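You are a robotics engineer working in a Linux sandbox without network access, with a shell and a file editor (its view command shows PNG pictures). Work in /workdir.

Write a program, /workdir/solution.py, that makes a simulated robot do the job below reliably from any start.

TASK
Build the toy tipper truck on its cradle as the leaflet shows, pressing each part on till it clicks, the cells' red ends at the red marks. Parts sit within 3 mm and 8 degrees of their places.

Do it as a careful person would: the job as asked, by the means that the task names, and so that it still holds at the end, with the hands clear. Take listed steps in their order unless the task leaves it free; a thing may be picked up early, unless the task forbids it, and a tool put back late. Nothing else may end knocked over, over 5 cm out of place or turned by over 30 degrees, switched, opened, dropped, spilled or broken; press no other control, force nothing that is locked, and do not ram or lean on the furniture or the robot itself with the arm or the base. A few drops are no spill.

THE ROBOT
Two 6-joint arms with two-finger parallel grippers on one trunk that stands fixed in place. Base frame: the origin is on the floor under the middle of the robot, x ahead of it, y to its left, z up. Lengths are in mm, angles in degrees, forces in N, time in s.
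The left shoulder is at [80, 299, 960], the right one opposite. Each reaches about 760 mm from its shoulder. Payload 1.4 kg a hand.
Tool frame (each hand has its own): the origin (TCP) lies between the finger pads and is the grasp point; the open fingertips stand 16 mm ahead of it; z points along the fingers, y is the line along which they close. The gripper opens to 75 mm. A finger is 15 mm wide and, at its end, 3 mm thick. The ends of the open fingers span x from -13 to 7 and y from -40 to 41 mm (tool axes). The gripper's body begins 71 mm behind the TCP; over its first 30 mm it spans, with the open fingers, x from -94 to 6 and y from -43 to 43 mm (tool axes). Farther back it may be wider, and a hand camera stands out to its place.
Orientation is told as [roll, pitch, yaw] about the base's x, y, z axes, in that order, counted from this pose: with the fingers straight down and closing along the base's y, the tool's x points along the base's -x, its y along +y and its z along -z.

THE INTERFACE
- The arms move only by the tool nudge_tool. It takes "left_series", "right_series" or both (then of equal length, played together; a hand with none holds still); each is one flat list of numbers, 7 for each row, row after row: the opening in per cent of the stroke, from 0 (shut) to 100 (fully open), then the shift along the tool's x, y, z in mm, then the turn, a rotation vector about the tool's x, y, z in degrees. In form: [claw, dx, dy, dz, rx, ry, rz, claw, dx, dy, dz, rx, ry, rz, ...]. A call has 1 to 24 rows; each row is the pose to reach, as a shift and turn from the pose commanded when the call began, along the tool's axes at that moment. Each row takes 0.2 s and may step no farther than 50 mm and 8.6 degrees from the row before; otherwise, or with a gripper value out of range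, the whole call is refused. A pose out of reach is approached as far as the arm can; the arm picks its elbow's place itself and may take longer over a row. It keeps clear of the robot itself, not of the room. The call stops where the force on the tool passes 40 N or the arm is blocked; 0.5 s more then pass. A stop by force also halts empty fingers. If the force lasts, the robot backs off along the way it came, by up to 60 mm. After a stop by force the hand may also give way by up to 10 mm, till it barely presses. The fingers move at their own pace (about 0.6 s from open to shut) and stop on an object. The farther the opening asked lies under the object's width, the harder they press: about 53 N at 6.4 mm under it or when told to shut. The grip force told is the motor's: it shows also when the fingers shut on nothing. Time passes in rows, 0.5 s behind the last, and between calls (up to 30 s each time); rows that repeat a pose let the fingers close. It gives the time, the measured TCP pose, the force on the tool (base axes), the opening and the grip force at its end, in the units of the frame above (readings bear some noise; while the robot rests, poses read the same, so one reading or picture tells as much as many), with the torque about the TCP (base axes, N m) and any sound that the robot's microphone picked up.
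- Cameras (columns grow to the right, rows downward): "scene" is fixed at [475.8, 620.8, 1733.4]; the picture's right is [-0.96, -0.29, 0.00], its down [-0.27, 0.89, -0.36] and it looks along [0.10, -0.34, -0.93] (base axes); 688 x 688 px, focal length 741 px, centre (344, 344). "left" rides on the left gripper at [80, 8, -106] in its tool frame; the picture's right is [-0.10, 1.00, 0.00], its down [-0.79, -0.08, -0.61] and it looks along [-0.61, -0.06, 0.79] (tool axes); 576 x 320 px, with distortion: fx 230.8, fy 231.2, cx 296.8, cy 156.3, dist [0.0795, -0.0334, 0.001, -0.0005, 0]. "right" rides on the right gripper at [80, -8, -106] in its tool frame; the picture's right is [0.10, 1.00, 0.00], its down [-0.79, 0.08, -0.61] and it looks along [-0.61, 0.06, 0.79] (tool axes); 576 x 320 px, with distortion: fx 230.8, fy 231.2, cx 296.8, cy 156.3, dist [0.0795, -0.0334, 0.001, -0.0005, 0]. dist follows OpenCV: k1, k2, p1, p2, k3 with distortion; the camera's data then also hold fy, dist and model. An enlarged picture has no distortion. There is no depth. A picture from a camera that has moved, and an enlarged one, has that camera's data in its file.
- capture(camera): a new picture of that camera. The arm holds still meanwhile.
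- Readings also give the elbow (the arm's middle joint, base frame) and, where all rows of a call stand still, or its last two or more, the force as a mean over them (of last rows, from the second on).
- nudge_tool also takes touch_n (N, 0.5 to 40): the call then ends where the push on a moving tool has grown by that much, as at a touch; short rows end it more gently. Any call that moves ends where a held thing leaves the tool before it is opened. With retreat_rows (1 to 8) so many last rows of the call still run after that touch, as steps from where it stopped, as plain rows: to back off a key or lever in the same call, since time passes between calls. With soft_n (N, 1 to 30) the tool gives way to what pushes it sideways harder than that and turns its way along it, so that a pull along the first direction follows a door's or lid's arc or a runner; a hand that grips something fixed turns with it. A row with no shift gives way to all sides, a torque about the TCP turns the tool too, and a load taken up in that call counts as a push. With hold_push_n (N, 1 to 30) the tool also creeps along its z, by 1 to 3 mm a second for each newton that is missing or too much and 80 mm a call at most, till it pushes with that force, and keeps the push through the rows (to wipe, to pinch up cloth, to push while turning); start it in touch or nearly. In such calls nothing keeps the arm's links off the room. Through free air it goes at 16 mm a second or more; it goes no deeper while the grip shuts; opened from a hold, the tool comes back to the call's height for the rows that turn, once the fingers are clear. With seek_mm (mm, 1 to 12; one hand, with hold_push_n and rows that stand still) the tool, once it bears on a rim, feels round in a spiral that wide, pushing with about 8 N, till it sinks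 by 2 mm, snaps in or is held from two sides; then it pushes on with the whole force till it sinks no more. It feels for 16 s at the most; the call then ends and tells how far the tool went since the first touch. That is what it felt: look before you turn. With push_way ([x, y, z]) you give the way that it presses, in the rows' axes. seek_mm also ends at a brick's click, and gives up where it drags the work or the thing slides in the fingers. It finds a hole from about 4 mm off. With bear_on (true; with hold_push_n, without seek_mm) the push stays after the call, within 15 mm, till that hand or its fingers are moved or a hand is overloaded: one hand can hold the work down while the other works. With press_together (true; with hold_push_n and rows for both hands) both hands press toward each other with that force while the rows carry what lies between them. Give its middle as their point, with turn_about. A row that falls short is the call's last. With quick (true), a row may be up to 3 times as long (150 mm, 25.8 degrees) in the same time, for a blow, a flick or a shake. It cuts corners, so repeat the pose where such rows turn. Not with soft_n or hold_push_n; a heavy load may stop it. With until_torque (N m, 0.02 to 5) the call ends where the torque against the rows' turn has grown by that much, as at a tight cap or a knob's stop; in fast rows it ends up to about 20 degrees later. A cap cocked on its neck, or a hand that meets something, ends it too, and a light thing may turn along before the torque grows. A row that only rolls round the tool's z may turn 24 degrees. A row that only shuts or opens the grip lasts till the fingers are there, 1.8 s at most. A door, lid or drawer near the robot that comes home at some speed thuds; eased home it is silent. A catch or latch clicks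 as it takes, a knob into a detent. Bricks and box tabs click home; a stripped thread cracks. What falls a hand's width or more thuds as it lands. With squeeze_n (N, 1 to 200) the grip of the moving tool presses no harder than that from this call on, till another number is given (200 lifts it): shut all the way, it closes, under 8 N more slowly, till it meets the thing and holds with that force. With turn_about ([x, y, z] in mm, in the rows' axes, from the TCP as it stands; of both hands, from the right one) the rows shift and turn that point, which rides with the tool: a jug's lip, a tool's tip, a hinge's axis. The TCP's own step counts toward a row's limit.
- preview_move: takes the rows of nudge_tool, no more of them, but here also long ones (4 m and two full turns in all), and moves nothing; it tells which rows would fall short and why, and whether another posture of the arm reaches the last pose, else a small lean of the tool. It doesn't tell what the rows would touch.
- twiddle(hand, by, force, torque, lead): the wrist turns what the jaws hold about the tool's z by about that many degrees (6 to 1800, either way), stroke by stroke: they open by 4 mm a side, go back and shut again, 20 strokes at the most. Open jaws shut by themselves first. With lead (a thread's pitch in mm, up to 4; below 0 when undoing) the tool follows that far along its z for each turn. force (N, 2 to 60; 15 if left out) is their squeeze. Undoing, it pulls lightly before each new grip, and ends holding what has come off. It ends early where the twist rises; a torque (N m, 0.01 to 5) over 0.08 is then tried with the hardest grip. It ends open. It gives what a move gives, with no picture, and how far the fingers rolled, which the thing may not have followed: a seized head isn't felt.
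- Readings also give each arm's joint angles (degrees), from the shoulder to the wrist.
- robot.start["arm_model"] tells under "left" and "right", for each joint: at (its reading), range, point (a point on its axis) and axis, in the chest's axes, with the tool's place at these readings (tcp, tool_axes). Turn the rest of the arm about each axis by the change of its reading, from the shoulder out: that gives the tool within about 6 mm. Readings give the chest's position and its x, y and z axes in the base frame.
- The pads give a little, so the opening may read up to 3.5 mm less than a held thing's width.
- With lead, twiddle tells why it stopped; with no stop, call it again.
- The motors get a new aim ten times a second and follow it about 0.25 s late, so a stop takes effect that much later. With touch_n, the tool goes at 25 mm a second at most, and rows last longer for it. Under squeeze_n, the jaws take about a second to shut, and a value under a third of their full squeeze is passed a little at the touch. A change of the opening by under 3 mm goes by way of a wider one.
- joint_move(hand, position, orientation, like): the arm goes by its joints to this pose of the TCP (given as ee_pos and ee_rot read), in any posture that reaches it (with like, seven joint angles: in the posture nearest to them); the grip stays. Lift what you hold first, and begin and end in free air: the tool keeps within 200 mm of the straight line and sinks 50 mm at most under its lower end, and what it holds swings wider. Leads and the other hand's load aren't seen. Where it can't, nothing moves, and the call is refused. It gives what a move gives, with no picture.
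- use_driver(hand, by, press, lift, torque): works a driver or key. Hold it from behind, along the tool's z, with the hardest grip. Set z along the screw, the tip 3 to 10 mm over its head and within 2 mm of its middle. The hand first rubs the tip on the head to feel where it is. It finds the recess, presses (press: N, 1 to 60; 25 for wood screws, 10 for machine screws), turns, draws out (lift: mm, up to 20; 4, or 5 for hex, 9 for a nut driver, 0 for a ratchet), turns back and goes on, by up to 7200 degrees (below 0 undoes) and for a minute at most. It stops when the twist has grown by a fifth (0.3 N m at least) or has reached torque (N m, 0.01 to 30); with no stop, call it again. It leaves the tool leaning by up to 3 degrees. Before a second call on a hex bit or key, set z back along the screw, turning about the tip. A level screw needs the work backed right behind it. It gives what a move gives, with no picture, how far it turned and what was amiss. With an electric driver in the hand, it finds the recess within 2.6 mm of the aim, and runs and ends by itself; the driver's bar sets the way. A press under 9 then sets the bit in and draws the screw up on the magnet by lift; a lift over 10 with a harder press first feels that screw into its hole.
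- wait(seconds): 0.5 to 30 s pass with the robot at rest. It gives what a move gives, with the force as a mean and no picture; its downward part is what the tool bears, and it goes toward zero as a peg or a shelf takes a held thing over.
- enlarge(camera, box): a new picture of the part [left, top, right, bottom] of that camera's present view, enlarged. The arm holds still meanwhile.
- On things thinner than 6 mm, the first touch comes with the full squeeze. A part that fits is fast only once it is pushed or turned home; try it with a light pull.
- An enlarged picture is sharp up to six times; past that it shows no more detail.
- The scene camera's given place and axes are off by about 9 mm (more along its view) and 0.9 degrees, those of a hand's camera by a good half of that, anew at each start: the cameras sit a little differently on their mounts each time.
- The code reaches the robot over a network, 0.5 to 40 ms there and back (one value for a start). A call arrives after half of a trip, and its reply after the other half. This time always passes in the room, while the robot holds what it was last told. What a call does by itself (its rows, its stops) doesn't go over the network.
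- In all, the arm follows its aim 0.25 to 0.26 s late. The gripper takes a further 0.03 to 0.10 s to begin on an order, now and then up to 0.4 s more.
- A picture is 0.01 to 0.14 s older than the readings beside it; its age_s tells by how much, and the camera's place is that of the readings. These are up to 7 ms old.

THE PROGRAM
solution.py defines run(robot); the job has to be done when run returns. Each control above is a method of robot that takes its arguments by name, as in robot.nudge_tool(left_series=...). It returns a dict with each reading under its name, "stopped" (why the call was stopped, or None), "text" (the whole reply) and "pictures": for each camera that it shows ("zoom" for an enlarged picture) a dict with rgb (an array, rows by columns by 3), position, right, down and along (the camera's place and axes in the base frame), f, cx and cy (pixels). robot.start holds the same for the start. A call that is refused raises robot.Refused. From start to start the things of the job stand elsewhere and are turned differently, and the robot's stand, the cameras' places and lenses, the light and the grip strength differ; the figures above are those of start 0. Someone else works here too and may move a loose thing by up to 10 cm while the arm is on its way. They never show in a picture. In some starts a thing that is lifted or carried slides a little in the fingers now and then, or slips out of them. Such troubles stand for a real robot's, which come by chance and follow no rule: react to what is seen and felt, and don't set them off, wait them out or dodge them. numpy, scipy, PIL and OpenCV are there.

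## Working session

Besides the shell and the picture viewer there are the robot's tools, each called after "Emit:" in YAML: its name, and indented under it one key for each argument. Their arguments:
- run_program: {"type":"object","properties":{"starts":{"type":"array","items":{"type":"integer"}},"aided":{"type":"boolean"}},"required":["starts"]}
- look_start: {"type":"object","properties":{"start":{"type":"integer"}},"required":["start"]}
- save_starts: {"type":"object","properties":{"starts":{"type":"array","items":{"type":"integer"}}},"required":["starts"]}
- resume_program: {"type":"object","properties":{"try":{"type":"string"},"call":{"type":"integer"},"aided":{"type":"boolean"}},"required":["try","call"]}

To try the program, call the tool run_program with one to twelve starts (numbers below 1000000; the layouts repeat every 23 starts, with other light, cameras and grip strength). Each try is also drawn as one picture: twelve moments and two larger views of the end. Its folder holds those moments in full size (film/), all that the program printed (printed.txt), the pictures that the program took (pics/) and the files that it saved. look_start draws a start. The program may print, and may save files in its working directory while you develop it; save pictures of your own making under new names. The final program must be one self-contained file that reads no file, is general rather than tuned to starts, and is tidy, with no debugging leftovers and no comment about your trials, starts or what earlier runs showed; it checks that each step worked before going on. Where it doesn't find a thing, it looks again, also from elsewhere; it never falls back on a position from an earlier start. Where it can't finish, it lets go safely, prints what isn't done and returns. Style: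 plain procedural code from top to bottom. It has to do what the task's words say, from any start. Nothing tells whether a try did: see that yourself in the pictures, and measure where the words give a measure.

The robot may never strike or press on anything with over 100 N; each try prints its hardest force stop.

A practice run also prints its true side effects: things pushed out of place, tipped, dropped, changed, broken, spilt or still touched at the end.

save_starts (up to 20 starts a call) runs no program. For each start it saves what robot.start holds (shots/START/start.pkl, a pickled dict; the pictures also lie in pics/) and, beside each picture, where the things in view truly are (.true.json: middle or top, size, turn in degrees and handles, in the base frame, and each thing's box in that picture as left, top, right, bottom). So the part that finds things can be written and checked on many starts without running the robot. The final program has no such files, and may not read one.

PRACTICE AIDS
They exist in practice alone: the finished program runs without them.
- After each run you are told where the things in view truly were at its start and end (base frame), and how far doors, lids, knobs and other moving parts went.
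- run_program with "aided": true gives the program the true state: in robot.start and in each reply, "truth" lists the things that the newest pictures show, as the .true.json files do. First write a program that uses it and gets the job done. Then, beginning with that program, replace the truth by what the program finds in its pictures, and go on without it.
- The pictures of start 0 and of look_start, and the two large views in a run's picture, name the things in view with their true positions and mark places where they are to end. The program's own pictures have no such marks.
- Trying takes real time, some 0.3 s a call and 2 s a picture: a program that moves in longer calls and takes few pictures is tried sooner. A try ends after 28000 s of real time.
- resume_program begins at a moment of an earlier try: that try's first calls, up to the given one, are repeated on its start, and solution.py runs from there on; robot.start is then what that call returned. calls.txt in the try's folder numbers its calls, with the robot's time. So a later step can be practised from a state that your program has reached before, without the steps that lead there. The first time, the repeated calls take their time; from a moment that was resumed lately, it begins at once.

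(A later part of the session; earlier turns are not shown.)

```bash
cd /workdir; cat src/0_head.py src/2_parts.py
```

```text
"""Builds the toy tipper truck on its cradle, with the arm that is nearer to it.

Lengths are in mm and angles in degrees. Places are told in the cradle's frame: the origin lies on the
table under the cradle's middle, x points to the truck's front, y to the leaflet and z up.
"""
import re
from contextlib import suppress
from itertools import product
from types import SimpleNamespace

import cv2
import numpy as np
from scipy.spatial import ConvexHull, cKDTree
from scipy.spatial.transform import Rotation

# ---------------------------------------------------------------- poses (4 x 4 matrices)


def shift(x=0.0, y=0.0, z=0.0):
    pose = np.eye(4)
    pose[:3, 3] = x, y, z
    return pose


def turn(x=0.0, y=0.0, z=0.0):
    pose = np.eye(4)
    pose[:3, :3] = Rotation.from_euler("xyz", [x, y, z], degrees=True).as_matrix()
    return pose


def from_axes(origin, *axes):
    pose = shift(*origin)
    pose[:3, :3] = Rotation.from_matrix(np.transpose(axes)).as_matrix()
    return pose


def from_six(six):
    """Pose from a shift and a rotation vector."""
    pose = shift(*six[:3])
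    pose[:3, :3] = cv2.Rodrigues(np.radians(np.array(six[3:], float)))[0]
    return pose


def to_six(pose):
    return np.concatenate([pose[..., :3, 3], Rotation.from_matrix(pose[..., :3, :3]).as_rotvec(degrees=True)], -1)


def inv(pose):
    return np.linalg.inv(pose)


def apply(pose, points):
    places = pose[:3, 3] if pose.ndim == 2 else pose[:, None, :3, 3]
    return np.asarray(points, float) @ np.swapaxes(pose[..., :3, :3], -1, -2) + places


def gap(goal, pose):
    """The shift and the turn that take a pose to a goal, along the axes that both are told in."""
    return np.concatenate([(goal - pose)[..., :3, 3], to_six(goal @ inv(pose))[..., 3:]], -1)


def heading(pose):
    return np.degrees(np.arctan2(pose[1, 0], pose[0, 0]))


def wrap(angle, period=360):
    return (angle + period / 2) % period - period / 2


def length(vector):
    return np.linalg.norm(vector, axis=-1)


# ---------------------------------------------------------------- the things of the job


def cradle_solids():
    end_lip = prism(1, -20, 20, [(90.6, 40), (90.6, 43.6), (92.5, 45.8), (97.4, 45.8), (97.4, 40)])
    side_lip = prism(0, -30.1, 30.1, [(28.1, 39.2), (28.1, 44.2), (29.6, 46.9), (33.2, 46.9), (33.2, 39.2)])
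    block = box(-97.4, 97.4, -26, 26, -2, 40, 1)
    block[:, 2] = block[:, 2].clip(0)
    return ([block] + mirrored(end_lip, box(97.4, 119, -11.9, 11.9, 0, 2.8), by=(-1, 1, 1))
            + mirrored(side_lip, box(-30.1, 30.1, 25, 33.2, 0, 39.2)))


def bay_solids():
    """One half of the battery bay: an end wall with its red mark and contacts, a plus sign and ribs."""
    ribs = [prism(0, 15, 21.1, [(10.6 + s * 4.3, 3), (10.6 + s * 4.3, 9.8), (10.6 + s * 9.4, 15), (10.6 + s * 9.4, 3)])
            for s in (1, -1)]
    return [box(26, 29, -19.7, 19.7, 3, 20.8), box(25.9, 29.1, -17.6, -3.6, 20.8, 21.4),
            box(6, 13, -11.3, -9.9, 8.9, 9.1), box(8.8, 10.2, -14.1, -7.1, 8.9, 9.1)
            ] + mirrored(box(25.7, 26, 6.5, 14.7, 11.8, 20.1), *ribs)


def chassis_solids():
    def wall(x0, x1, notch0, notch1):
        return prism(1, 24, 27, [(x0, 3), (x0, 18 - 4 * notch0), (x0 + 2.5 * notch0, 18),
                                 (x1 - 2.5 * notch1, 18), (x1, 18 - 4 * notch1), (x1, 3)])

    def post(x, y, top):
        return [round_bar(2, (x, y), (3, 3.65), (top, 3.65)),
                round_bar(2, (x, y), (top, 2.2), (top + 4.8, 2.2), (top + 6, 1))]

    def guide(x0, x1, y):
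        return prism(0, x0, x1, [(y, 3), (y, 8), (y + 2, 11), (y + 2.5, 11), (y + 2.5, 3)])

    solids = [box(-90, 90, -26.8, 26.8, 0, 3), box(90, 96.1, -29, 29, 7, 16, 1)]
    solids += mirrored(box(87, 90, -24, 24, 3, 18), by=(-1, 1, 1))
    solids += mirrored(wall(-90, -64, 0, 1), wall(-60, -44, 1, 0), wall(42, 58, 0, 1), wall(62, 90, 1, 0),
                       box(-44, 42, 24, 27, 3, 11.8), box(-64, -60, 24, 27, 3, 8.2), box(58, 62, 24, 27, 3, 8.2),
                       guide(52, 57, 15.5), guide(63, 68, 15.5), guide(-74.3, -67, 13.7), guide(-57.2, -52, 13.7),
                       box(-11, 31.8, 6.9, 14.3, 3, 8.9), *post(-23, 19, 28))
    solids += post(-82, 0, 28) + post(46, 0, 18) + post(80, 0, 18)
    return solids + [solid + [10.5, 0, 0] for solid in mirrored(*bay_solids(), by=(-1, -1, 1))]


def rod_solids():
    """Its tips tell best how far off it is, so they count several times."""
    rod, tip = (round_bar(1, (0, 7), (y, 1.45), (38.7, 1.45)) for y in (-38.7, 38.6))
    return [rod] + 3 * mirrored(tip)


def axle_solids():
    """A block with rounded edges on a rod."""
    arc = np.radians(np.arange(11.25, 360, 22.5))
    circle = np.c_[np.cos(arc), np.sin(arc)]
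    return [prism(1, -14.9, 14.9, np.sign(circle) * [6.9, 5.9] + 1.1 * circle + [0, 7])] + rod_solids()


def gearbox_solids():
    """The housing, a foot, the motor with its cap, boss, shaft and two contacts, and the rod."""
    arc = np.radians(np.r_[-49.5:50:16.5, 130.5:230:16.5])
    outline = 10 * np.c_[np.cos(arc), np.sin(arc)] + [0, 11.3]
    motor = [prism(0, x0, x1, outline) for x0, x1 in ((10, 28.2), (28.2, 34.1))]
    ends = [round_bar(0, (0, 11.1), (x0, r), (x1, r)) for x0, x1, r in ((34.1, 35.7, 4.5), (35.7, 35.8, 1.9))]
    return ([box(-13, 10, -13, 13, 0, 23.2, 1.2), box(10, 23.4, -11.5, 11.5, 0, 3.3), *motor, *ends]
            + mirrored(box(34.1, 34.2, 5.1, 8.6, 6.9, 15.3)) + rod_solids())


def cell_solids():
    return [round_bar(0, (0, 0), (x0, r), (x1, r))
            for x0, x1, r in ((-25, 12, 6.96), (12, 23.4, 6.96), (23.4, 25, 2.45))]


def cover_solids():
    tongue = prism(0, -25, 25, [(21.2, 17.4), (21.2, 0), (21.7, 0), (23.5, 3), (23.5, 17.4)])
    return [box(-29, 29, -27, 27, 17.4, 19.7)] + mirrored(box(-29, 29, 23.5, 27, 4.8, 17.4), tongue)


def wheel_solids():
    """The hole is in the face toward +y; the other face shows a rim and a hub."""
    return [round_bar(1, (0, 0), (-y0, r), (y1, r))
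            for y0, y1, r in ((7.87, 7.87, 21.8), (7.97, 7.97, 12.92), (8.1, 0, 11), (8.2, 0, 4.3), (0, 8.1, 2.7))]


def cab_solids():
    body = prism(1, -26, 26, [(-24, 6.1), (-24, 49.9), (15.2, 49.9), (23, 25.8), (23, 6.1)])
    window = prism(1, 26, 26.2, [(-17, 29.1), (-17, 44.9), (12, 44.9), (17, 29.1)])
    windscreen = prism(1, -22, 22, [(22, 28.8), (16.5, 45.8), (16.7, 45.8), (22.2, 28.8)])
    peg = round_bar(2, (-5, 0), (49.9, 2.4), (54.8, 2.4), (55.8, 1.4))
    return [body, peg, windscreen, box(23, 23.3, -11, 11, 9.8, 21.8)] + mirrored(window, box(-24, 23, 23.5, 26, 0, 6.1))


def bed_solids():
    side = prism(1, 25.9, 29, [(-60.8, 6.6), (-60.8, 26), (43, 41.8), (60.8, 41.8), (60.8, 6.6)])
    sockets = [round_bar(2, place, (0, 4.3), (6.8, 4.3)) for place in ((-52, 0), (7, -19), (7, 19))]
    return [box(-58.1, 58.1, -25.9, 25.9, 6.8, 9.4), box(58.1, 61, -28.8, 28.8, 6.6, 41.8),
            box(-61, -58.1, -28.8, 28.8, 6.6, 26)] + mirrored(side, box(52, 55, 14, 22, 0, 6.8)) + sockets


def beacon_solids():
    """The thin disc stands for the hole underneath."""
    return [round_bar(2, (0, 0), (0.1, 8), (11.8, 8), (15.8, 6.5)), round_bar(2, (0, 0), (0, 2.7), (1, 2.7))]


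def finger_solids(width):
    tip = [(6.5, -0.1, 16), (6.5, 2.9, 16), (-6.5, -0.1, 14.5), (-6.5, 2.4, 14.5)]
    knee = [(6.9, 0.8, -11.3), (6.9, 7.45, -11.3), (-29.1, 0.8, -11.3), (-29.1, 3.8, -11.3)]
    root = [(7, 3.15, -49.2), (7, 23.25, -49.2), (-62.3, 3.15, -49.2), (-62.3, 6.2, -49.2)]
    return mirrored(*(np.array(ring) + [0, width / 2, 0] for ring in (tip + knee, knee + root)))


def carriage_solids(width):
    return mirrored(box(-65, 7.5, width / 2 + 2, width / 2 + 27, -70, -49))


def kind(solids, spots, rest=0.0, period=360):
    """spots: coloured points, the first one over the origin. rest: the origin's height as the thing
    lies ready. period: the turn about z after which it looks the same."""
    form = shape(solids)
    low, high = form.corners.min(0), form.corners.max(0)
    return SimpleNamespace(form=form, skin=skin(solids, 5), spots=spots, rest=rest, period=period,
                           low=low, high=high, middle=(low + high) / 2)


def patch(colour, xs, ys, *zs):
    return [(colour, (x, y, z)) for x in xs for y in ys for z in zs]


KINDS = dict(
    cradle=kind(cradle_solids(), patch("cream", (0, -85, 85), (0, -18, 18), 40), period=180),
    chassis=kind(chassis_solids(), patch("dark", (0, -78, -45, 70), (0, -16, 16), 10)
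                 + patch("light", (93,), (-22, -8, 8, 22), 16)),
    axle=kind(axle_solids(), patch("light", (0, -4, 4), (0, -10, 10), 14), period=180),
    gearbox=kind(gearbox_solids(), patch("dark", (0, -7), (0, -7, 7), 23) + patch("light", (16, 22), (-2, 2), 20)),
    cell=kind(cell_solids(), patch("green", (0, -10, -18), (0,), 4) + patch("red", (17, 20), (0,), 4), rest=12.5),
    cover=kind(cover_solids(), patch("white", (0, -23, 23), (0, -21, 21), 20), period=180),
    wheel=kind(wheel_solids(), patch("black", (0,), (0, -3, 3), 21) + patch("black", (-14, 14), (-3, 3), 16)
               + patch("yellow", (-6, 6), (-8, 8), -3, 3), rest=27.5),
    cab=kind(cab_solids(), patch("yellow", (0, -18, 10), (0, -20, 20), 50) + patch("dark", (20,), (-12, 0, 12), 38)
             + patch("yellow", (-24,), (-12, 0, 12), 38)),
    bed=kind(bed_solids(), patch("red", (0, -50, 50), (0, -20, 20), 22)),
    beacon=kind(beacon_solids(), patch("orange", (0, -4, 4), (0, -4, 4), 12), period=1),
    holder=kind([box(-48, 48, -32, 32, 0, 5.5)], []),
)
PARTS = ["chassis", "axle", "gearbox"] + 2 * ["cell"] + ["cover"] + 4 * ["wheel"] + ["cab", "bed", "beacon"]

# How things may come to lie when they fall, as turns about x and y, and the axes that the round ones have.
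UPRIGHT = (0, 0)
LIES = dict(axle=[(0, 90)], gearbox=[(0, -90), (0, 180)], cover=[(0, 90), (90, 0), (0, 180)],
            wheel=[(90, 0), (-90, 0)], cab=[(0, -90), (0, 99), (90, 0), (-90, 0), (0, 180)],
            bed=[(0, 90), (90, 0), (-90, 0), (0, 171)], beacon=[(0, 90), (0, 180)])
AXES = dict(cell=0, wheel=1, beacon=2)

# Where they can be held however they lie: the axis that the fingers close along, the width and the place.
HANDLES = dict(chassis=[(1, 54, (0, 0, 8))], axle=[(1, 30, (0, 0, 7))], cell=[(1, 14, (0, 0, 0))],
               gearbox=[(1, 26, (-1, 0, 8)), (1, 26, (-1, 0, 15))],
               wheel=[(0, 44, (0, y, 0)) for y in (0, -5, 5, -9, 9)] + [(1, 16, (0, 0, 12))],
               cover=[(1, 54, (0, 0, 11)), (0, 58, (0, 0, 17))], cab=[(1, 52, (-2, 0, 28)), (0, 47, (0, 0, 18))],
               bed=[(1, 58, (20, 0, 20)), (0, 3, (59.5, 0, 36))], beacon=[(1, 16, (0, 0, 7))])

# Ranges of hue, saturation and value, in pictures that are balanced to give the cradle its own colour.
CRADLE_COLOUR = np.array([220, 215, 160])
COLOURS = dict(cream=(25, 95, 0.1, 0.6, 0.4, 1), yellow=(32, 62, 0.45, 1, 0.25, 1), orange=(8, 38, 0.5, 1, 0.35, 1),
               red=(-25, 14, 0.4, 1, 0.2, 1), green=(95, 175, 0.25, 1, 0.12, 1), white=(-60, 300, 0, 0.25, 0.55, 1),
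               light=(-60, 300, 0, 0.26, 0.48, 1), dark=(-60, 300, 0, 0.15, 0, 0.45), black=(-60, 300, 0, 0.2, 0, 0.28))


def lying(name, lie):
    """The pose of a thing that lies in this way on the table, with its middle over the origin."""
    pose = turn(*lie) @ shift(*-KINDS[name].middle)
    return shift(z=-apply(pose, KINDS[name].form.corners)[:, 2].min()) @ pose


def lie_of(thing):
    return max([UPRIGHT] + LIES.get(thing.name, []), key=lambda lie: turn(*lie)[2, :3] @ thing.pose[2, :3])


def better_lies(name, lie):
    """The ways to lie that are nearer to upright than this one, the nearest first."""
    return [other for other in [UPRIGHT] + LIES.get(name, []) if turn(*other)[2, 2] > turn(*lie)[2, 2] + 0.5]


def fallen(name):
    """A kind with spots that tell it however it lies: some that show its colours, and some that show a change."""
    result = SimpleNamespace(**vars(KINDS[name]))
    some = result.middle + 0.8 * (np.random.default_rng(0).permutation(result.skin)[:40] - result.middle)
    colours = " ".join(sorted({colour for colour, _ in result.spots}))
    result.spots = [(colours, spot) for spot in [result.middle, *some]]
    if name == "cell":
        result.spots = 5 * KINDS[name].spots
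    if name == "gearbox":
        result.spots += 5 * (patch("light", (16, 22), (-2, 2), 20) + patch("dark", (16, 22), (-2, 2), 1.4))
    if name == "wheel":
        result.spots = [(colour, spot) for colour, radius in (("black", 18), ("yellow", 8))
                        for spot in round_bar(1, (0, 0), (-7, radius), (7, radius))[::2]]
    result.spots = result.spots + [("change", spot) for spot in some]
    return result


def on_end(name, pose):
    """Whether it is a round thing whose axis stands upright."""
    return name in AXES and abs(pose[2, AXES[name]]) > 0.97


def spun(name, angle):
    """A turn about a round thing's own axis."""
    return from_six(angle * np.eye(6)[3 + AXES.get(name, 0)])


def freedom(name, shifts, turns):
    """A spread along and about a thing's own axes; a round one's spin can't be seen."""
    return [shifts] * 3 + [turns * (axis != AXES.get(name)) for axis in range(3)]
```

```bash
cd /workdir; diff -r /tmp/src_046 src | head -220; cat /tmp/u6.py; ls runs/047_start211 | grep ck_
```

```text
diff -r /tmp/src_046/4_arm.py src/4_arm.py
195c195
<     path = line(job, shift(*-way * [12, 12, 26]) @ goal, goal, job.joints, 7)
---
>     path = line(job, shift(*-way * (26 if way[2] == -1 else 12)) @ goal, goal, job.joints, 7)
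diff -r /tmp/src_046/5_look.py src/5_look.py
75,78c75,78
< def locate_hand(job, view):
<     """Correct the arm's errors by how the cradle and the truck show in a view (a Kalman step).
<     Where they don't show well within the expected spread, a wider one is tried."""
<     tool = tool_pose(job)
---
> def locate_hand(job, view, marks=None):
>     """Correct the arm's errors by how things of known place, the cradle and the truck unless others are named,
>     show in a view (a Kalman step). Where they don't show well within the expected spread, a wider one is tried."""
>     tool, marks = tool_pose(job), marks or truck(job)
82c82
<     sights, pivot = [(joined(truck(job)), block(job, view, truck(job)))], shift(*tool[:3, 3])
---
>     sights, pivot = [(joined(marks), block(job, view, marks))], shift(*tool[:3, 3])
149,150c149,151
<     side = np.sign(apply(inv(pose), view.pose[:3, 3])[1])
<     if not len(in_sight(view, apply(pose, [(0, 8 * side, 0)]), view.blockers)):
---
>     eye = apply(inv(pose), view.pose[:3, 3])
>     side, edge_on = np.sign(eye[1]), abs(eye[1]) < 0.25 * length(eye)
>     if edge_on or not len(in_sight(view, apply(pose, [(0, 8 * side, 0)]), view.blockers)):
diff -r /tmp/src_046/6_plan.py src/6_plan.py
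113c113,114
<                  + ways(44, [(-5.5, 0, -5), (-5.5, 0, -4), (-5.5, 0, -3)], [-90], range(40, 59, 2), 40, demerit=0.6))
---
>                  + ways(44, [(-5.5, 0, -5), (-5.5, 0, -4), (-5.5, 0, -3)], [-90], range(40, 61, 2), 40, demerit=0.6)
>                  + ways(44, [(-7, 0, -3)], [-90], range(54, 61, 2), 40, demerit=1.2))
149,150c150,153
< def rate(job, thing, tools, widths, spare, way=DOWN, force=0):
<     """A mark in mm for how well the hand can hold a thing at these tool poses, having come along a way."""
---
> def rate(job, thing, tools, widths, spare, way=DOWN, force=0, lane=None):
>     """A mark in mm for how well the hand can hold a thing at these tool poses, having come along a lane
>     and at last along a way."""
>     lane = way if lane is None else lane
158c161,162
<     marks = np.minimum(marks, bend / 2 - 3) if force else marks
---
>     if force:
>         marks = np.minimum(marks, bend / 2 - 3 if way[2] else least_bend / 4 - 1.5)
161c165
<         for back in (0, 8, 14):
---
>         for back in (0 * way, 8 * way, 8 * way + 6 * lane):
163c167
<             clear = clearance(shift(*-back * way) @ tools[some], points, others(job, thing), 8)
---
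>             clear = clearance(shift(*-back) @ tools[some], points, others(job, thing), 8)
193,194c197,198
<     return np.array([rate(job, thing, release_pose(seat) @ poses, widths, 3, seat.way, seat.most) - seat.demerit
<                      for seat in seats])
---
>     return np.array([rate(job, thing, release_pose(seat) @ poses, widths, 1 if seat.tight else 3, seat.way, seat.most,
>                           seat.lane) - seat.demerit for seat in seats])
diff -r /tmp/src_046/7_survey.py src/7_survey.py
180a181,186
> def levelled(thing):
>     """The pose of a thing that lies flat on the table over the origin, turned nearly as this one is."""
>     flat = lying(thing.name, lie_of(thing))
>     return turn(z=heading(thing.pose @ inv(flat))) @ flat
> 
> 
182c188,189
<     """Where a lost thing is apt to be: in a seat, or round about under the place where it was last."""
---
>     """Where a lost thing is apt to be: in a seat, or round about under the place where it was last,
>     turned as it was there or lying level."""
184,187c191,196
<     if thing.pose is not None:
<         middle, around = middle_of(thing), np.mgrid[-27:28:9, -9:10:9, 0:1].reshape(3, -1).T
<         places = come_to_rest(ground, apply(thing.pose, KINDS[thing.name].skin) - middle, middle + around)
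<         poses += [shift(*place - middle) @ thing.pose for place in places]
---
>     if thing.pose is None:
>         return poses
>     sort, around = KINDS[thing.name], middle_of(thing) + np.mgrid[-27:28:9, -9:10:9, 0:1].reshape(3, -1).T
>     for pose in (thing.pose, levelled(thing)):
>         turned = shift(*-apply(pose, sort.middle)) @ pose
>         poses += [shift(*place) @ turned for place in come_to_rest(ground, apply(turned, sort.skin), around)]
200,201c209
<     flat, middle = lying(name, lie_of(thing)), middle_of(thing)
<     flat = turn(z=heading(thing.pose @ inv(flat))) @ flat
---
>     flat, middle = levelled(thing), middle_of(thing)
diff -r /tmp/src_046/8_job.py src/8_job.py
6a7
> STRAIGHT_IN = [(np.eye(4), (0, 0, 0))]
10c11
< def seat(on, place, depth, angle=0, spin=0, way=DOWN, tight=0, most=10, entry=((np.eye(4), (0, 0, 0)),), demerit=0):
---
> def seat(on, place, depth, angle=0, spin=0, way=DOWN, tight=0, slope=0, most=10, entry=STRAIGHT_IN, demerit=0):
12c13,14
<     most: the greatest force; entry: the offsets from the seat that the part passes, and the forces there."""
---
>     slope: how steeply the lane falls that leads there; most: the greatest force;
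>     entry: the offsets from the seat that the part passes, and the forces there."""
14c16,17
<                            tight=tight, most=most, entry=entry, demerit=demerit + abs(spin) / 12 * (abs(spin) > 10))
---
>                            tight=tight, lane=way + slope * DOWN, most=most, entry=entry,
>                            demerit=demerit + abs(spin) / 12 * (abs(spin) > 10))
36,37c39,40
<         + [seat(chassis, (x, 37, 10), 10, 180, spin, (0, -1, 0), tight=8, most=10, entry=a_little_high)
<            for x in (-62, 60) for spin in (0, -2, -4)],
---
>         + [seat(chassis, (x, 37, 10), 10, 180, spin, (0, -1, 0), tight=8, slope=slope, entry=a_little_high)
>            for x, slope in ((-62, 0.3), (60, 0)) for spin in (0, -2, -4)],
134,135c137,138
< def ease_off(job):
<     send(job, [job.joints])
---
> def ease_off(job, share=1):
>     send(job, [job.command + share * (job.joints - job.command)])
139,140c142,143
<     """Open the fingers and lift the hand away. From a wheel on its rod the hand first slides outward,
<     since a finger that rubbed on the tyre would lift the truck."""
---
>     """Open the fingers and lift the hand away. On a wheel the hand keeps some of its push till then, lest it
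>     pull the wheel off, and it first slides outward, since a finger that rubbed on the tyre would lift the truck."""
142c145
<     ease_off(job)
---
>     ease_off(job, 1 if way[2] else 0.5)
161c164
<     """Set the held thing down at a place that lies under it. With the truck, feel for the cradle's lips."""
---
>     """Set the held thing down at a place that lies under it."""
165,169c168
<     if job.held.fitted:
<         send(job, [job.command], touching=True, hold_push_n=6, seek_mm=6, push_way=(DOWN @ goal[:3, :3]).tolist())
<         job.command = job.joints
<     else:
<         press(job, goal, lead, 2 * DOWN)
---
>     press(job, goal, lead, 2 * DOWN)
210c209
<     rod = thing.name == "wheel" and seat_under(thing, seats)
---
>     rods = [seat for seat in seats if seat.tight and length((seat_pose(seat) - thing.pose)[:3, 3]) < 12]
214,215c213,214
<         if rod:
<             withdraw(job, rod)
---
>         if rods:
>             withdraw(job, rods[0])
229c228,229
<         return shift(*aside - seat.way * (seat.depth + distance)) @ seat_pose(seat, seat.entry[0][0]) @ inv(job.in_hand)
---
>         back = seat.way * seat.tight + seat.lane * (seat.depth - seat.tight + distance)
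>         return shift(*aside - back) @ seat_pose(seat, seat.entry[0][0]) @ inv(job.in_hand)
243c243
<         if length(np.cross(miss[:3], seat.way)) < allowed and length(miss[3:]) < 2 * allowed:
---
>         if length(np.cross(miss[:3], seat.lane)) < allowed and length(miss[3:]) < 2 * allowed:
245c245
<         lead = settle(job, before(5), seat.way, 0.8, 3.5)
---
>         lead = settle(job, before(5), seat.lane, 0.8, 3.5)
258c258
<         lead = settle(job, shift(*-seat.tight * seat.way) @ goals[0], seat.way, 0.9, 3, lead)
---
>         lead = settle(job, shift(*-seat.tight * seat.way) @ goals[0], seat.lane, 0.9, 3, lead)
333a334,359
> def straddle(job, goal, opening):
>     """Bring the open fingers down to a pose at the truck, by eye."""
>     jaws(job, opening)
>     approach(job, goal, -40 * DOWN)
>     for height in (22, 0):
>         locate_truck(job, look(job, corners(truck(job))))
>         settle(job, shift(z=height) @ goal, DOWN, 1.2, 2)
> 
> 
> def pull_on(job, wheel, seat):
>     """Take a wheel that sits on its rod by its tyre again, and press it home."""
>     poses, widths, _ = grips(wheel.name)
>     homes = release_pose(seat) @ poses
>     out = shift(*-seat.way * max((seat_pose(seat) - wheel.pose)[:3, 3] @ seat.way, 1))
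>     marks = np.minimum(rate(job, wheel, homes, widths, 0), rate(job, wheel, out @ homes, widths, 8))
>     if marks.max() < BAD_MARK:
>         raise Trouble("the fingers can't get at the wheel")
>     home = homes[marks.argmax()]
>     straddle(job, out @ home, widths[0] + 8)
>     jaws(job, 0, squeeze_n=50)
>     lead = SLIDING * np.sign(joints_for(job, home, job.joints) - joints_for(job, out @ home, job.joints))
>     press_home(job, seat, home, lead)
>     job.held, job.held_width, job.in_hand = wheel, job.width, inv(home) @ wheel.pose
>     let_go(job, seat.way)
> 
> 
345,351c371,372
<         raise Trouble("the fingers can't get at the wheel")
<     goal = tools[(merit(marks) - demerits).argmax()]
<     jaws(job, opening)
<     approach(job, goal, -40 * DOWN)
<     for height in (22, 0):
<         locate_truck(job, look(job, corners(truck(job))))
<         settle(job, shift(z=height) @ goal, DOWN, 1.2, 2)
---
>         return pull_on(job, wheel, seat)
>     straddle(job, tools[(merit(marks) - demerits).argmax()], opening)
447a469,471
>     def within(*spread):
>         return fit(sights, np.eye(4), np.c_[np.diag(spread), np.r_[8 * sight, 0, 0, 0]], parts[0].pose)
> 
450,451c474,476
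<     kept, moved = (fit(sights, np.eye(4), np.c_[np.diag(spread), np.r_[8 * sight, 0, 0, 0]], parts[0].pose)
<                    for spread in ((0.5, 1, 0.3, 0.3, 0.2, 0.5), (4, 4, 3, 5, 1.5, 3)))
---
>     kept, moved = within(0.5, 1, 0.3, 0.3, 0.2, 0.5), within(4, 4, 3, 5, 1.5, 3)
>     if max(kept.share, moved.share) < 0.3:
>         moved = within(14, 8, 3, 4, 2, 4)
458a484,506
> def set_back(job):
>     """Lift the truck, which the hand holds by one of its parts, and lower it into its cradle by eye.
exec(open('/workdir/dev/pv.py').read())
for r in sys.argv[1:]:
    job=load2(r)
    for t in job.things: t.guessed=[]
    t=[t for t in job.things if t.name=='wheel' and not t.fitted];t=min(t,key=lambda t:t.pose[:2,3]@[1,.7])
    if t.pose[1,1]>0 and t.pose[1,3]>0: t.pose=t.pose@turn(z=180);t.home=t.pose.copy()
    seats=seats_for(job,t);t0=time.time()
    g,w,lie=choose_grip(job,t,seats);m=rate_seats(job,t,seats,g[None],np.array([w]))[:,0];s=seats[m.argmax()]
    tl=np.array([shift(*-min(d,8)*s.way-max(d-8,0)*s.lane)@release_pose(s)@g for d in (20,15,11,8,4,0)]);q,room=reach(job,tl)
    print(r[9:12],gdesc(g),lie,'marks',m,'elbow',(q[:,2]+min(job.errors[2],0)).round(),'clear',clearance(tl,hand_skin(job,43),truck(job),6),'here',rate(job,t,(t.pose@g)[None],np.array([w]),8),f'{time.time()-t0:.0f}s')
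ck_axle1.pkl
ck_cab0_848.pkl
ck_cab0_903.pkl
ck_cab0_955.pkl
ck_cell1.pkl
ck_cell2.pkl
ck_chassis1.pkl
ck_cover1.pkl
ck_gearbox1.pkl
ck_ready.pkl
ck_wheel1.pkl
ck_wheel2.pkl
ck_wheel2_555.pkl
ck_wheel2_602.pkl
ck_wheel2_648.pkl
ck_wheel2_698.pkl
ck_wheel2_744.pkl
ck_wheel2_795.pkl
```

```bash
cd /workdir; cat lg.sh; cat dev/x3.py; cat dev/wrap.py; cat dev/r.py; cat build.py
```

```text
#!/bin/bash
# lg.sh RUN [from-pattern] [lines] : log without fit lines ; V=1 keeps them
f=/workdir/runs/$1/log.txt
if [ -n "$V" ]; then c="cat"; else c="grep -v ^..o[0-9]"; fi
if [ -n "$2" ]; then $c $f | grep -A${3:-40} -m1 -e "$2" | cut -c1-190; else $c $f | cut -c1-190; fi
def traced(name,after):
    f=globals()[name]
    def g(job,*a,**k):
        n=DEV.calls;t=time.time();r=f(job,*a,**k);s=after(job,r,DEV.calls-n,*a)
        if s: print(f' {name}[{DEV.calls}]',s,f'{time.time()-t:.0f}s' if time.time()-t>8 else '')
        return r
    globals()[name]=g
def gdesc(G):
    z=G[:3,2];y=G[:3,1];az=np.degrees(np.arctan2(-y[0],y[1]));return f'N {apply(G,[6.5,0,16])} az {az:.0f} tilt {np.degrees(np.arctan2(z[0]*np.cos(np.radians(az))+z[1]*np.sin(np.radians(az)),-z[2])):.0f}'
traced('choose_grip',lambda job,r,n,t,s:f'{t.name} at {middle_of(t)} h {heading(t.pose):.0f} up {t.pose[2,:3]}: '+(gdesc(r[0]) if lie_of(t)==UPRIGHT else 'W '+gdesc(t.pose@r[0]))+f' lie {r[2]}')
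traced('grasp',lambda job,r,n,t,G,w,s:f'{r} width {job.width} '+(f'in hand {to_six(job.in_hand@G)} q {job.joints}' if r else ''))
traced('lift',lambda job,r,n:n>1 and 'drawn out')
traced('draw_near',lambda job,r,n:'done')
traced('set_down',lambda job,r,n,s,l:f'{l} tool {gdesc(tool_pose(job))}')
traced('offer',lambda job,r,n,s,a:f'{n} calls aside {a} miss {gap(r[0],tool_pose(job))} q {job.joints}')
traced('press',lambda job,r,n,g,l,f:DEV.verbose and f'F {np.array(f)} off {-gap(g,tool_pose(job))}')
traced("press_home",lambda job,r,n,s,g,l:f'clicked {job.clicked}')
traced('how_far_out',lambda job,r,n,s:f'{r:.1f}')
traced('poke',lambda job,r,n,s:f'clicked {job.clicked}')
traced('squeeze_on',lambda job,r,n,s,t:f'{n} calls clicked {job.clicked} {gdesc(tool_pose(job))} q {job.joints}')
traced('review',lambda job,r,n,t:f'lost {t.lost} off {min((gap(t.pose,seat_pose(s)) for s in seats_for(job,t)),key=length)}')
traced('go_in',lambda job,r,n,s,g,l:f'off {-gap(g,tool_pose(job))[:3]}')
def true_rel(job,name):
    DEV.calls+=1;T=[(true_pose(t),t['tilt']) for t in job.robot.r.capture(camera='scene').get('truth',[]) if t['name'].split()[-1] in KINDS]
    c=[(p,k) for (n,p),k in T if n=='chassis']
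    if c: print('  TRUE chassis',to_six(c[0][0])[[0,1,2,5]],c[0][1],[(n,str(to_six(inv(c[0][0])@p)[[0,1,2,5]]),k) for (n,p),k in T if n==name and p[2,3]>35])
_mount=mount
def mount(job,t):
    try: _mount(job,t)
    finally:
        if job.robot.start.get('truth'): true_rel(job,t.name)
        checkpoint(job,t.name+str(sum(o.fitted and o.name==t.name for o in job.things))+('' if t.fitted else f'_{DEV.calls}'))
def part(job,n,k=0): return [t for t in job.things if t.name==n][k]
_bw=best_way_round
def best_way_round(view,name,pose,spread):
    r=_bw(view,name,pose,spread);print(f' spot {name} {r[0]:.2f} {r[1][:2,3]} h {heading(r[1]):.0f}');return r
_run=run
_ready=get_ready
def get_ready(job): _ready(job);checkpoint(job,'ready')
def resume(robot,path):
    job=restore(robot,path);take_readings(job,robot.start)
    try: build_truck(job)
    except Trouble as e: print(e)
    leave(job)

def whats_true(job,name):
    if not job.robot.start.get('truth'): return []
    DEV.calls+=1;T=[t for t in job.robot.r.capture(camera='scene').get('truth',[])+(DEV.truth or []) if t['name'].endswith(name)]
    return sorted({(tuple(apply(inv(WB0),t['centre']).round().tolist()),round(wrap(t['yaw']+135)),t['tilt']) for t in T})
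_seek=seek
def seek(job,t,seats):
    t0=time.time();_seek(job,t,seats)
    print(f'  SEEK[{DEV.calls}] {t.name} lost {t.lost} at {middle_of(t)} up {t.pose[2,:3]} h {heading(t.pose):.0f} {time.time()-t0:.0f}s TRUE',[w for w in whats_true(job,t.name) if all(length(middle_of(o)-w[0])>9 for o in others(job,t) if o.name==t.name)])
    checkpoint(job,f'seek{DEV.calls}')
_ch=changes
def changes(job,view):
    R=_ch(job,view);im=view.rgb.copy()
    for p in R:
        cv2.drawContours(im,cv2.findContours(p.astype(np.uint8),cv2.RETR_LIST,cv2.CHAIN_APPROX_NONE)[0],-1,(255,0,255),1)
    cv2.imwrite(f'ch{DEV.calls:04d}.jpg',im[...,::-1]);print(' changes',[int(p.sum()) for p in R]);return R
_sf=spot_fallen
def spot_fallen(job,view,thing,ground,poses):
    t=time.time();DEV.quiet=True;R=_sf(job,view,thing,ground,poses);DEV.quiet=False
    if R:
        print(f' spot_fallen[{DEV.calls}]',[f'{s:.2f} {apply(p,KINDS[thing.name].middle).round()} {p[2,:3]}' for s,p in R[:2]])
        overlay(view,[(KINDS[thing.name].form,R[0][1])],f'sf{DEV.calls:04d} {R[0][0]:.2f}')
    return R
_lo=look_over
def look_over(job,thing):
    DEV.over=_lo(job,thing);print(' look_over',gdesc(tool_pose(job)));return DEV.over
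_ms=make_sure
def make_sure(job,close,thing,ground,guesses):
    t=time.time();_ff=fit_fallen
    def ff(job,view,name,pose,ground,spread):
        DEV.quiet=True;r=_ff(job,view,name,pose,ground,spread)
        if spread[2]==4: print(f'  o0 second {r[0]:.2f} {apply(r[1],KINDS[name].middle).round()} {r[1][2,:3]} h {heading(r[1]):.0f}')
        return r
    globals()['fit_fallen']=ff
    try: s,p=_ms(job,close,thing,ground,guesses)
    finally: globals()['fit_fallen']=_ff;DEV.quiet=False
    r=job.robot;job.robot=None;b=job.before;job.before=None
    pickle.dump((job,close,DEV.over,thing,guesses,DEV.truth),open(f'ms{DEV.calls:04d}.pk','wb'));job.robot=r;job.before=b
    print(f' make_sure[{DEV.calls}] {s:.2f} {apply(p,KINDS[thing.name].middle).round()} up {p[2,:3]} {time.time()-t:.0f}s')
    overlay(DEV.over,[(KINDS[thing.name].form,p)],f'ms{DEV.calls:04d} {s:.2f}')
    return s,p

traced('pose_askew',lambda job,r,n:'no' if r is None else f'ASKEW {to_six(r)}')
traced('find_loose',lambda job,r,n:f'LOOSE {[t.name for t in job.things if t.lost]}')
traced('lower_to',lambda job,r,n,p:f'{to_six(p)}')
traced('let_go',lambda job,r,n,*a:f'opening {job.opening:.0f}')
traced('set_back',lambda job,r,n:f'{n} calls')
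traced('pull_on',lambda job,r,n,s,t:f'{n} calls clicked {job.clicked}')
import pickle,time,os,copy
np.set_printoptions(suppress=True,precision=1,linewidth=220)
WB0=shift(601,175.8,748)@turn(z=-135)
DEV=SimpleNamespace(calls=0,pics=0,job=None,overlays=True,verbose=True,last=None,t0=time.time(),truth=None,log=[],quiet=False,cap=1e9)
import builtins
def print(*a,**k):
    s=' '.join(map(str,a))
    if os.path.basename(os.getcwd()).count('_start'):
        open('log.txt','a').write(s+'\n')
        if not s.startswith((' ','==')): builtins.print(f'[{DEV.calls}]',s[:150])
    else: builtins.print(*a,**k)
class Proxy:
    def __init__(s,r): s.r=r;s.start=r.start;s.Refused=r.Refused
    def __getattr__(s,n):
        def f(**k):
            DEV.calls+=1
            if DEV.calls>DEV.cap: DEV.cap=1e9;raise TimeoutError('cap')
            o=getattr(s.r,n)(**k)
            if 'truth' in o: DEV.truth=o['truth']
            t=[l for l in o['text'].split('\n') if not l.startswith(('left_','right_','clock','chest','left joints','right joints','truth','stops so far'))]
            if n not in('enlarge','capture') and (t or o['stopped']): print(f'  [{DEV.calls}]',(' | '.join(t) or o['stopped'])[:400])
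            if n not in('enlarge','capture') and '_start' in os.getcwd():
                a='right' if 'right_series' in k or k.get('hand')=='right' else 'left'
                open('trace.txt','a').write(f"{DEV.calls} {__import__('sys')._getframe(2).f_code.co_name}<{__import__('sys')._getframe(3).f_code.co_name} t {o.get('clock')} p {o.get(a+'_ee_pos')} w {o.get(a+'_width')} g {o.get(a+'_grip_force')} F {o.get(a+'_wrist_force')} q {o.get(a+'_joint angles')} {' '.join(t)[:120]}\n")
            return o
        return f
def overlay(view,items,name,gamma=.7):
    im=(255*(view.rgb/255.)**gamma).astype(np.uint8)
    for form,pose in items:
        p,a=visible_edges(form,pose,view)
        if len(p)<5: continue
        px,an=image_edges(view,apply(pose,p),a@pose[:3,:3].T);n,m,ap=match_edges(view,px,an)
        for q,ok in zip(px,(abs(m)<1)&(ap<2.5)):
            x,y=int(q[0]),int(q[1]);im[y:y+2,x:x+2]=(0,255,0) if ok else (255,0,255)
    cv2.putText(im,name,(4,14),0,.5,(255,255,0),1);cv2.imwrite(name.split()[0]+'.jpg',im[...,::-1])
_fit=fit
def fit(sights,pose,spread,pivot=None):
    import sys
    t=time.time();r=_fit(sights,pose,spread,pivot);who=sys._getframe(1).f_code.co_name
    if who not in('detect_upright','<listcomp>','best_way_round') and not DEV.quiet:
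        DEV.pics+=1;d=gap(r.pose@inv(pose)@(pose if pivot is None else pivot),pose if pivot is None else pivot)
        if DEV.verbose: print(f'  o{DEV.pics:03d} {who} share {r.share:.2f} n {r.count} d {d} {time.time()-t:.1f}s')
        if DEV.overlays: overlay(sights[-1][1],[(sights[-1][0],r.pose)],f'o{DEV.pics:03d} {who} {r.share:.2f}')
    return r
def true_pose(t):
    n=t['name'].split()[-1];K=KINDS[n]
    p=shift(*apply(inv(WB0),t['centre']))@turn(z=t['yaw']+135)@shift(*-(K.low+K.high)/2)
    return n,p
def show_truth(job,*names):
    DEV.calls+=1;T=job.robot.r.capture(camera='scene').get('truth',[])
    for t in T:
        if t['name'].split()[-1] not in KINDS: continue
        n,p=true_pose(t)
        if n in names: print('  TRUE',n,p[:3,3],wrap(t['yaw']+135),'tilt',t['tilt'])
def snap(job,name,pt=None,w=115):
    c=job.robot.start['pictures']['scene'];d=apply(WB0,tool_pose(job)[:3,3] if pt is None else pt)-c['position']
    x,y=c['cx']+c['f']*(d@c['right'])/(d@c['along']),c['cy']+c['f']*(d@c['down'])/(d@c['along'])
    cv2.imwrite(name+'.jpg',job.robot.enlarge(camera='scene',box=[int(x-w/2),int(y-w/2),int(x+w/2),int(y+w/2)])['pictures']['zoom']['rgb'][...,::-1])
def checkpoint(job,name):
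    r=job.robot;job.robot=None;pickle.dump((job,r.start,DEV.calls,DEV.pics),open(f'ck_{name}.pkl','wb'));job.robot=r
    print(f'== CK {name} call {DEV.calls} clock {job.reply["clock"]} real {time.time()-DEV.t0:.0f}')
def restore(robot,path):
    job,start,DEV.calls,DEV.pics=pickle.load(open('/workdir/runs/'+path,'rb'));job.robot=Proxy(robot);job.robot.start=start
    return job
def aided_things(T):
    out=[SimpleNamespace(name='cradle',pose=np.eye(4),fitted=True)]
    for t in T:
        if t['name'].split()[-1] not in KINDS: continue
        n,p=true_pose(t);p[2,3]=KINDS[n].rest;out.append(SimpleNamespace(name=n,pose=p,fitted=False))
    return out
def run(robot): _run(Proxy(robot))
import sys,glob
src=''.join(open(f).read() for f in sorted(glob.glob('/workdir/src/*.py')))
if len(sys.argv)>1:
    src+='\n\n'+open('/workdir/dev/wrap.py').read()+'\n'
    for a in sys.argv[1:]: src+=(open(a).read() if a.endswith('.py') else a)+'\n'
open('/workdir/solution.py','w').write(src.rstrip()+'\n')
compile(src,'s','exec')
```

```bash
cd /workdir; for r in 211 234; do echo == $r; grep -n -B6 -A3 "let_go" runs/047_start$r/log.txt | grep -v "^[0-9]*-  o[0-9]" | grep -A3 -B4 "opening 4[89]" | cut -c1-170 | head -30; done; grep -n "g [3-9]\.[0-9]* " runs/047_start211/trace.txt | grep -i "let_go" | head; echo; for r in runs/046_start12[0-7]; do grep "let_go" $r/log.txt | awk '{printf "%s ", $3}'; echo; done
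```

```text
== 211
398- press[496] F [ 0.  -3.  -0.3] off [-0.4 -2.6 -2.1 -0.7 -0.5  0.1] 
399-  [497] heard: snap
400- press[497] F [ 0.  -6.  -0.6] off [-0.8 -6.1 -1.6 -0.9 -0.8  0.4] 
401- press_home[497] clicked True 
402: let_go[502] opening 49 9s
403-  TRUE chassis [ 1.8 -6.5 53.   0. ] 16 [('wheel', '[ 58.2 -33.9  -4.    1. ]', 105), ('wheel', '[-62.7  37.5  24.    2. ]', 75)]
404-== CK wheel2 call 503 clock 705.1 real 1241
405-  [505] heard: pop
== 234
369- press[465] F [ 0.  -6.  -0.6] off [-1.6 -2.2 -0.3 -0.6 -0.1  0.4] 
370-  [466] heard: snap
371- press[466] F [  0. -10.  -1.] off [-1.8 -2.  -1.1 -0.8  0.2  0.2] 
372- press_home[466] clicked True 
373: let_go[471] opening 48 9s
374-  TRUE chassis [ 1.1 -5.9 52.   1. ] 14 [('wheel', '[ 59.  -34.9  -3.   -0. ]', 104), ('wheel', '[-61.4  37.9  23.    1. ]', 76)]
375-== CK wheel2 call 472 clock 681.7 real 1215
376-  [474] heard: pop
359:499 jaws<let_go t 702.1 p [676.8, 203.9, 792.4] w 49.6 g 5.8 F [1.4, -0.3, 0.9] q [2.9, 65.9, 0.0, 55.6, 17.9, 59.6, -30.4] 
361:501 jaws<let_go t 703.8 p [679.4, 199.3, 793.1] w 49.3 g 5.7 F [-4.4, 0.8, 1.9] q [3.3, 68.9, 0.0, 48.3, 24.2, 59.6, -30.4] 

67 35 39 35 19 19 18 67 67 66 66 66 65 65 16 71 29 29 
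67 35 67 39 35 19 19 19 67 66 48 67 66 65 16 71 21 28 
67 35 39 35 67 19 27 27 19 19 
67 39 35 19 19 67 57 
67 35 39 33 19 27 19 67 66 66 67 67 65 16 71 20 28 
68 35 39 37 19 19 19 67 66 49 67 66 65 16 71 29 21 
67 35 39 35 19 19 18 71 67 66 66 67 67 60 65 16 71 29 29 
67 35 39 35 19 27 19 67 66 48 67 67 65 16 71 29 29 
```

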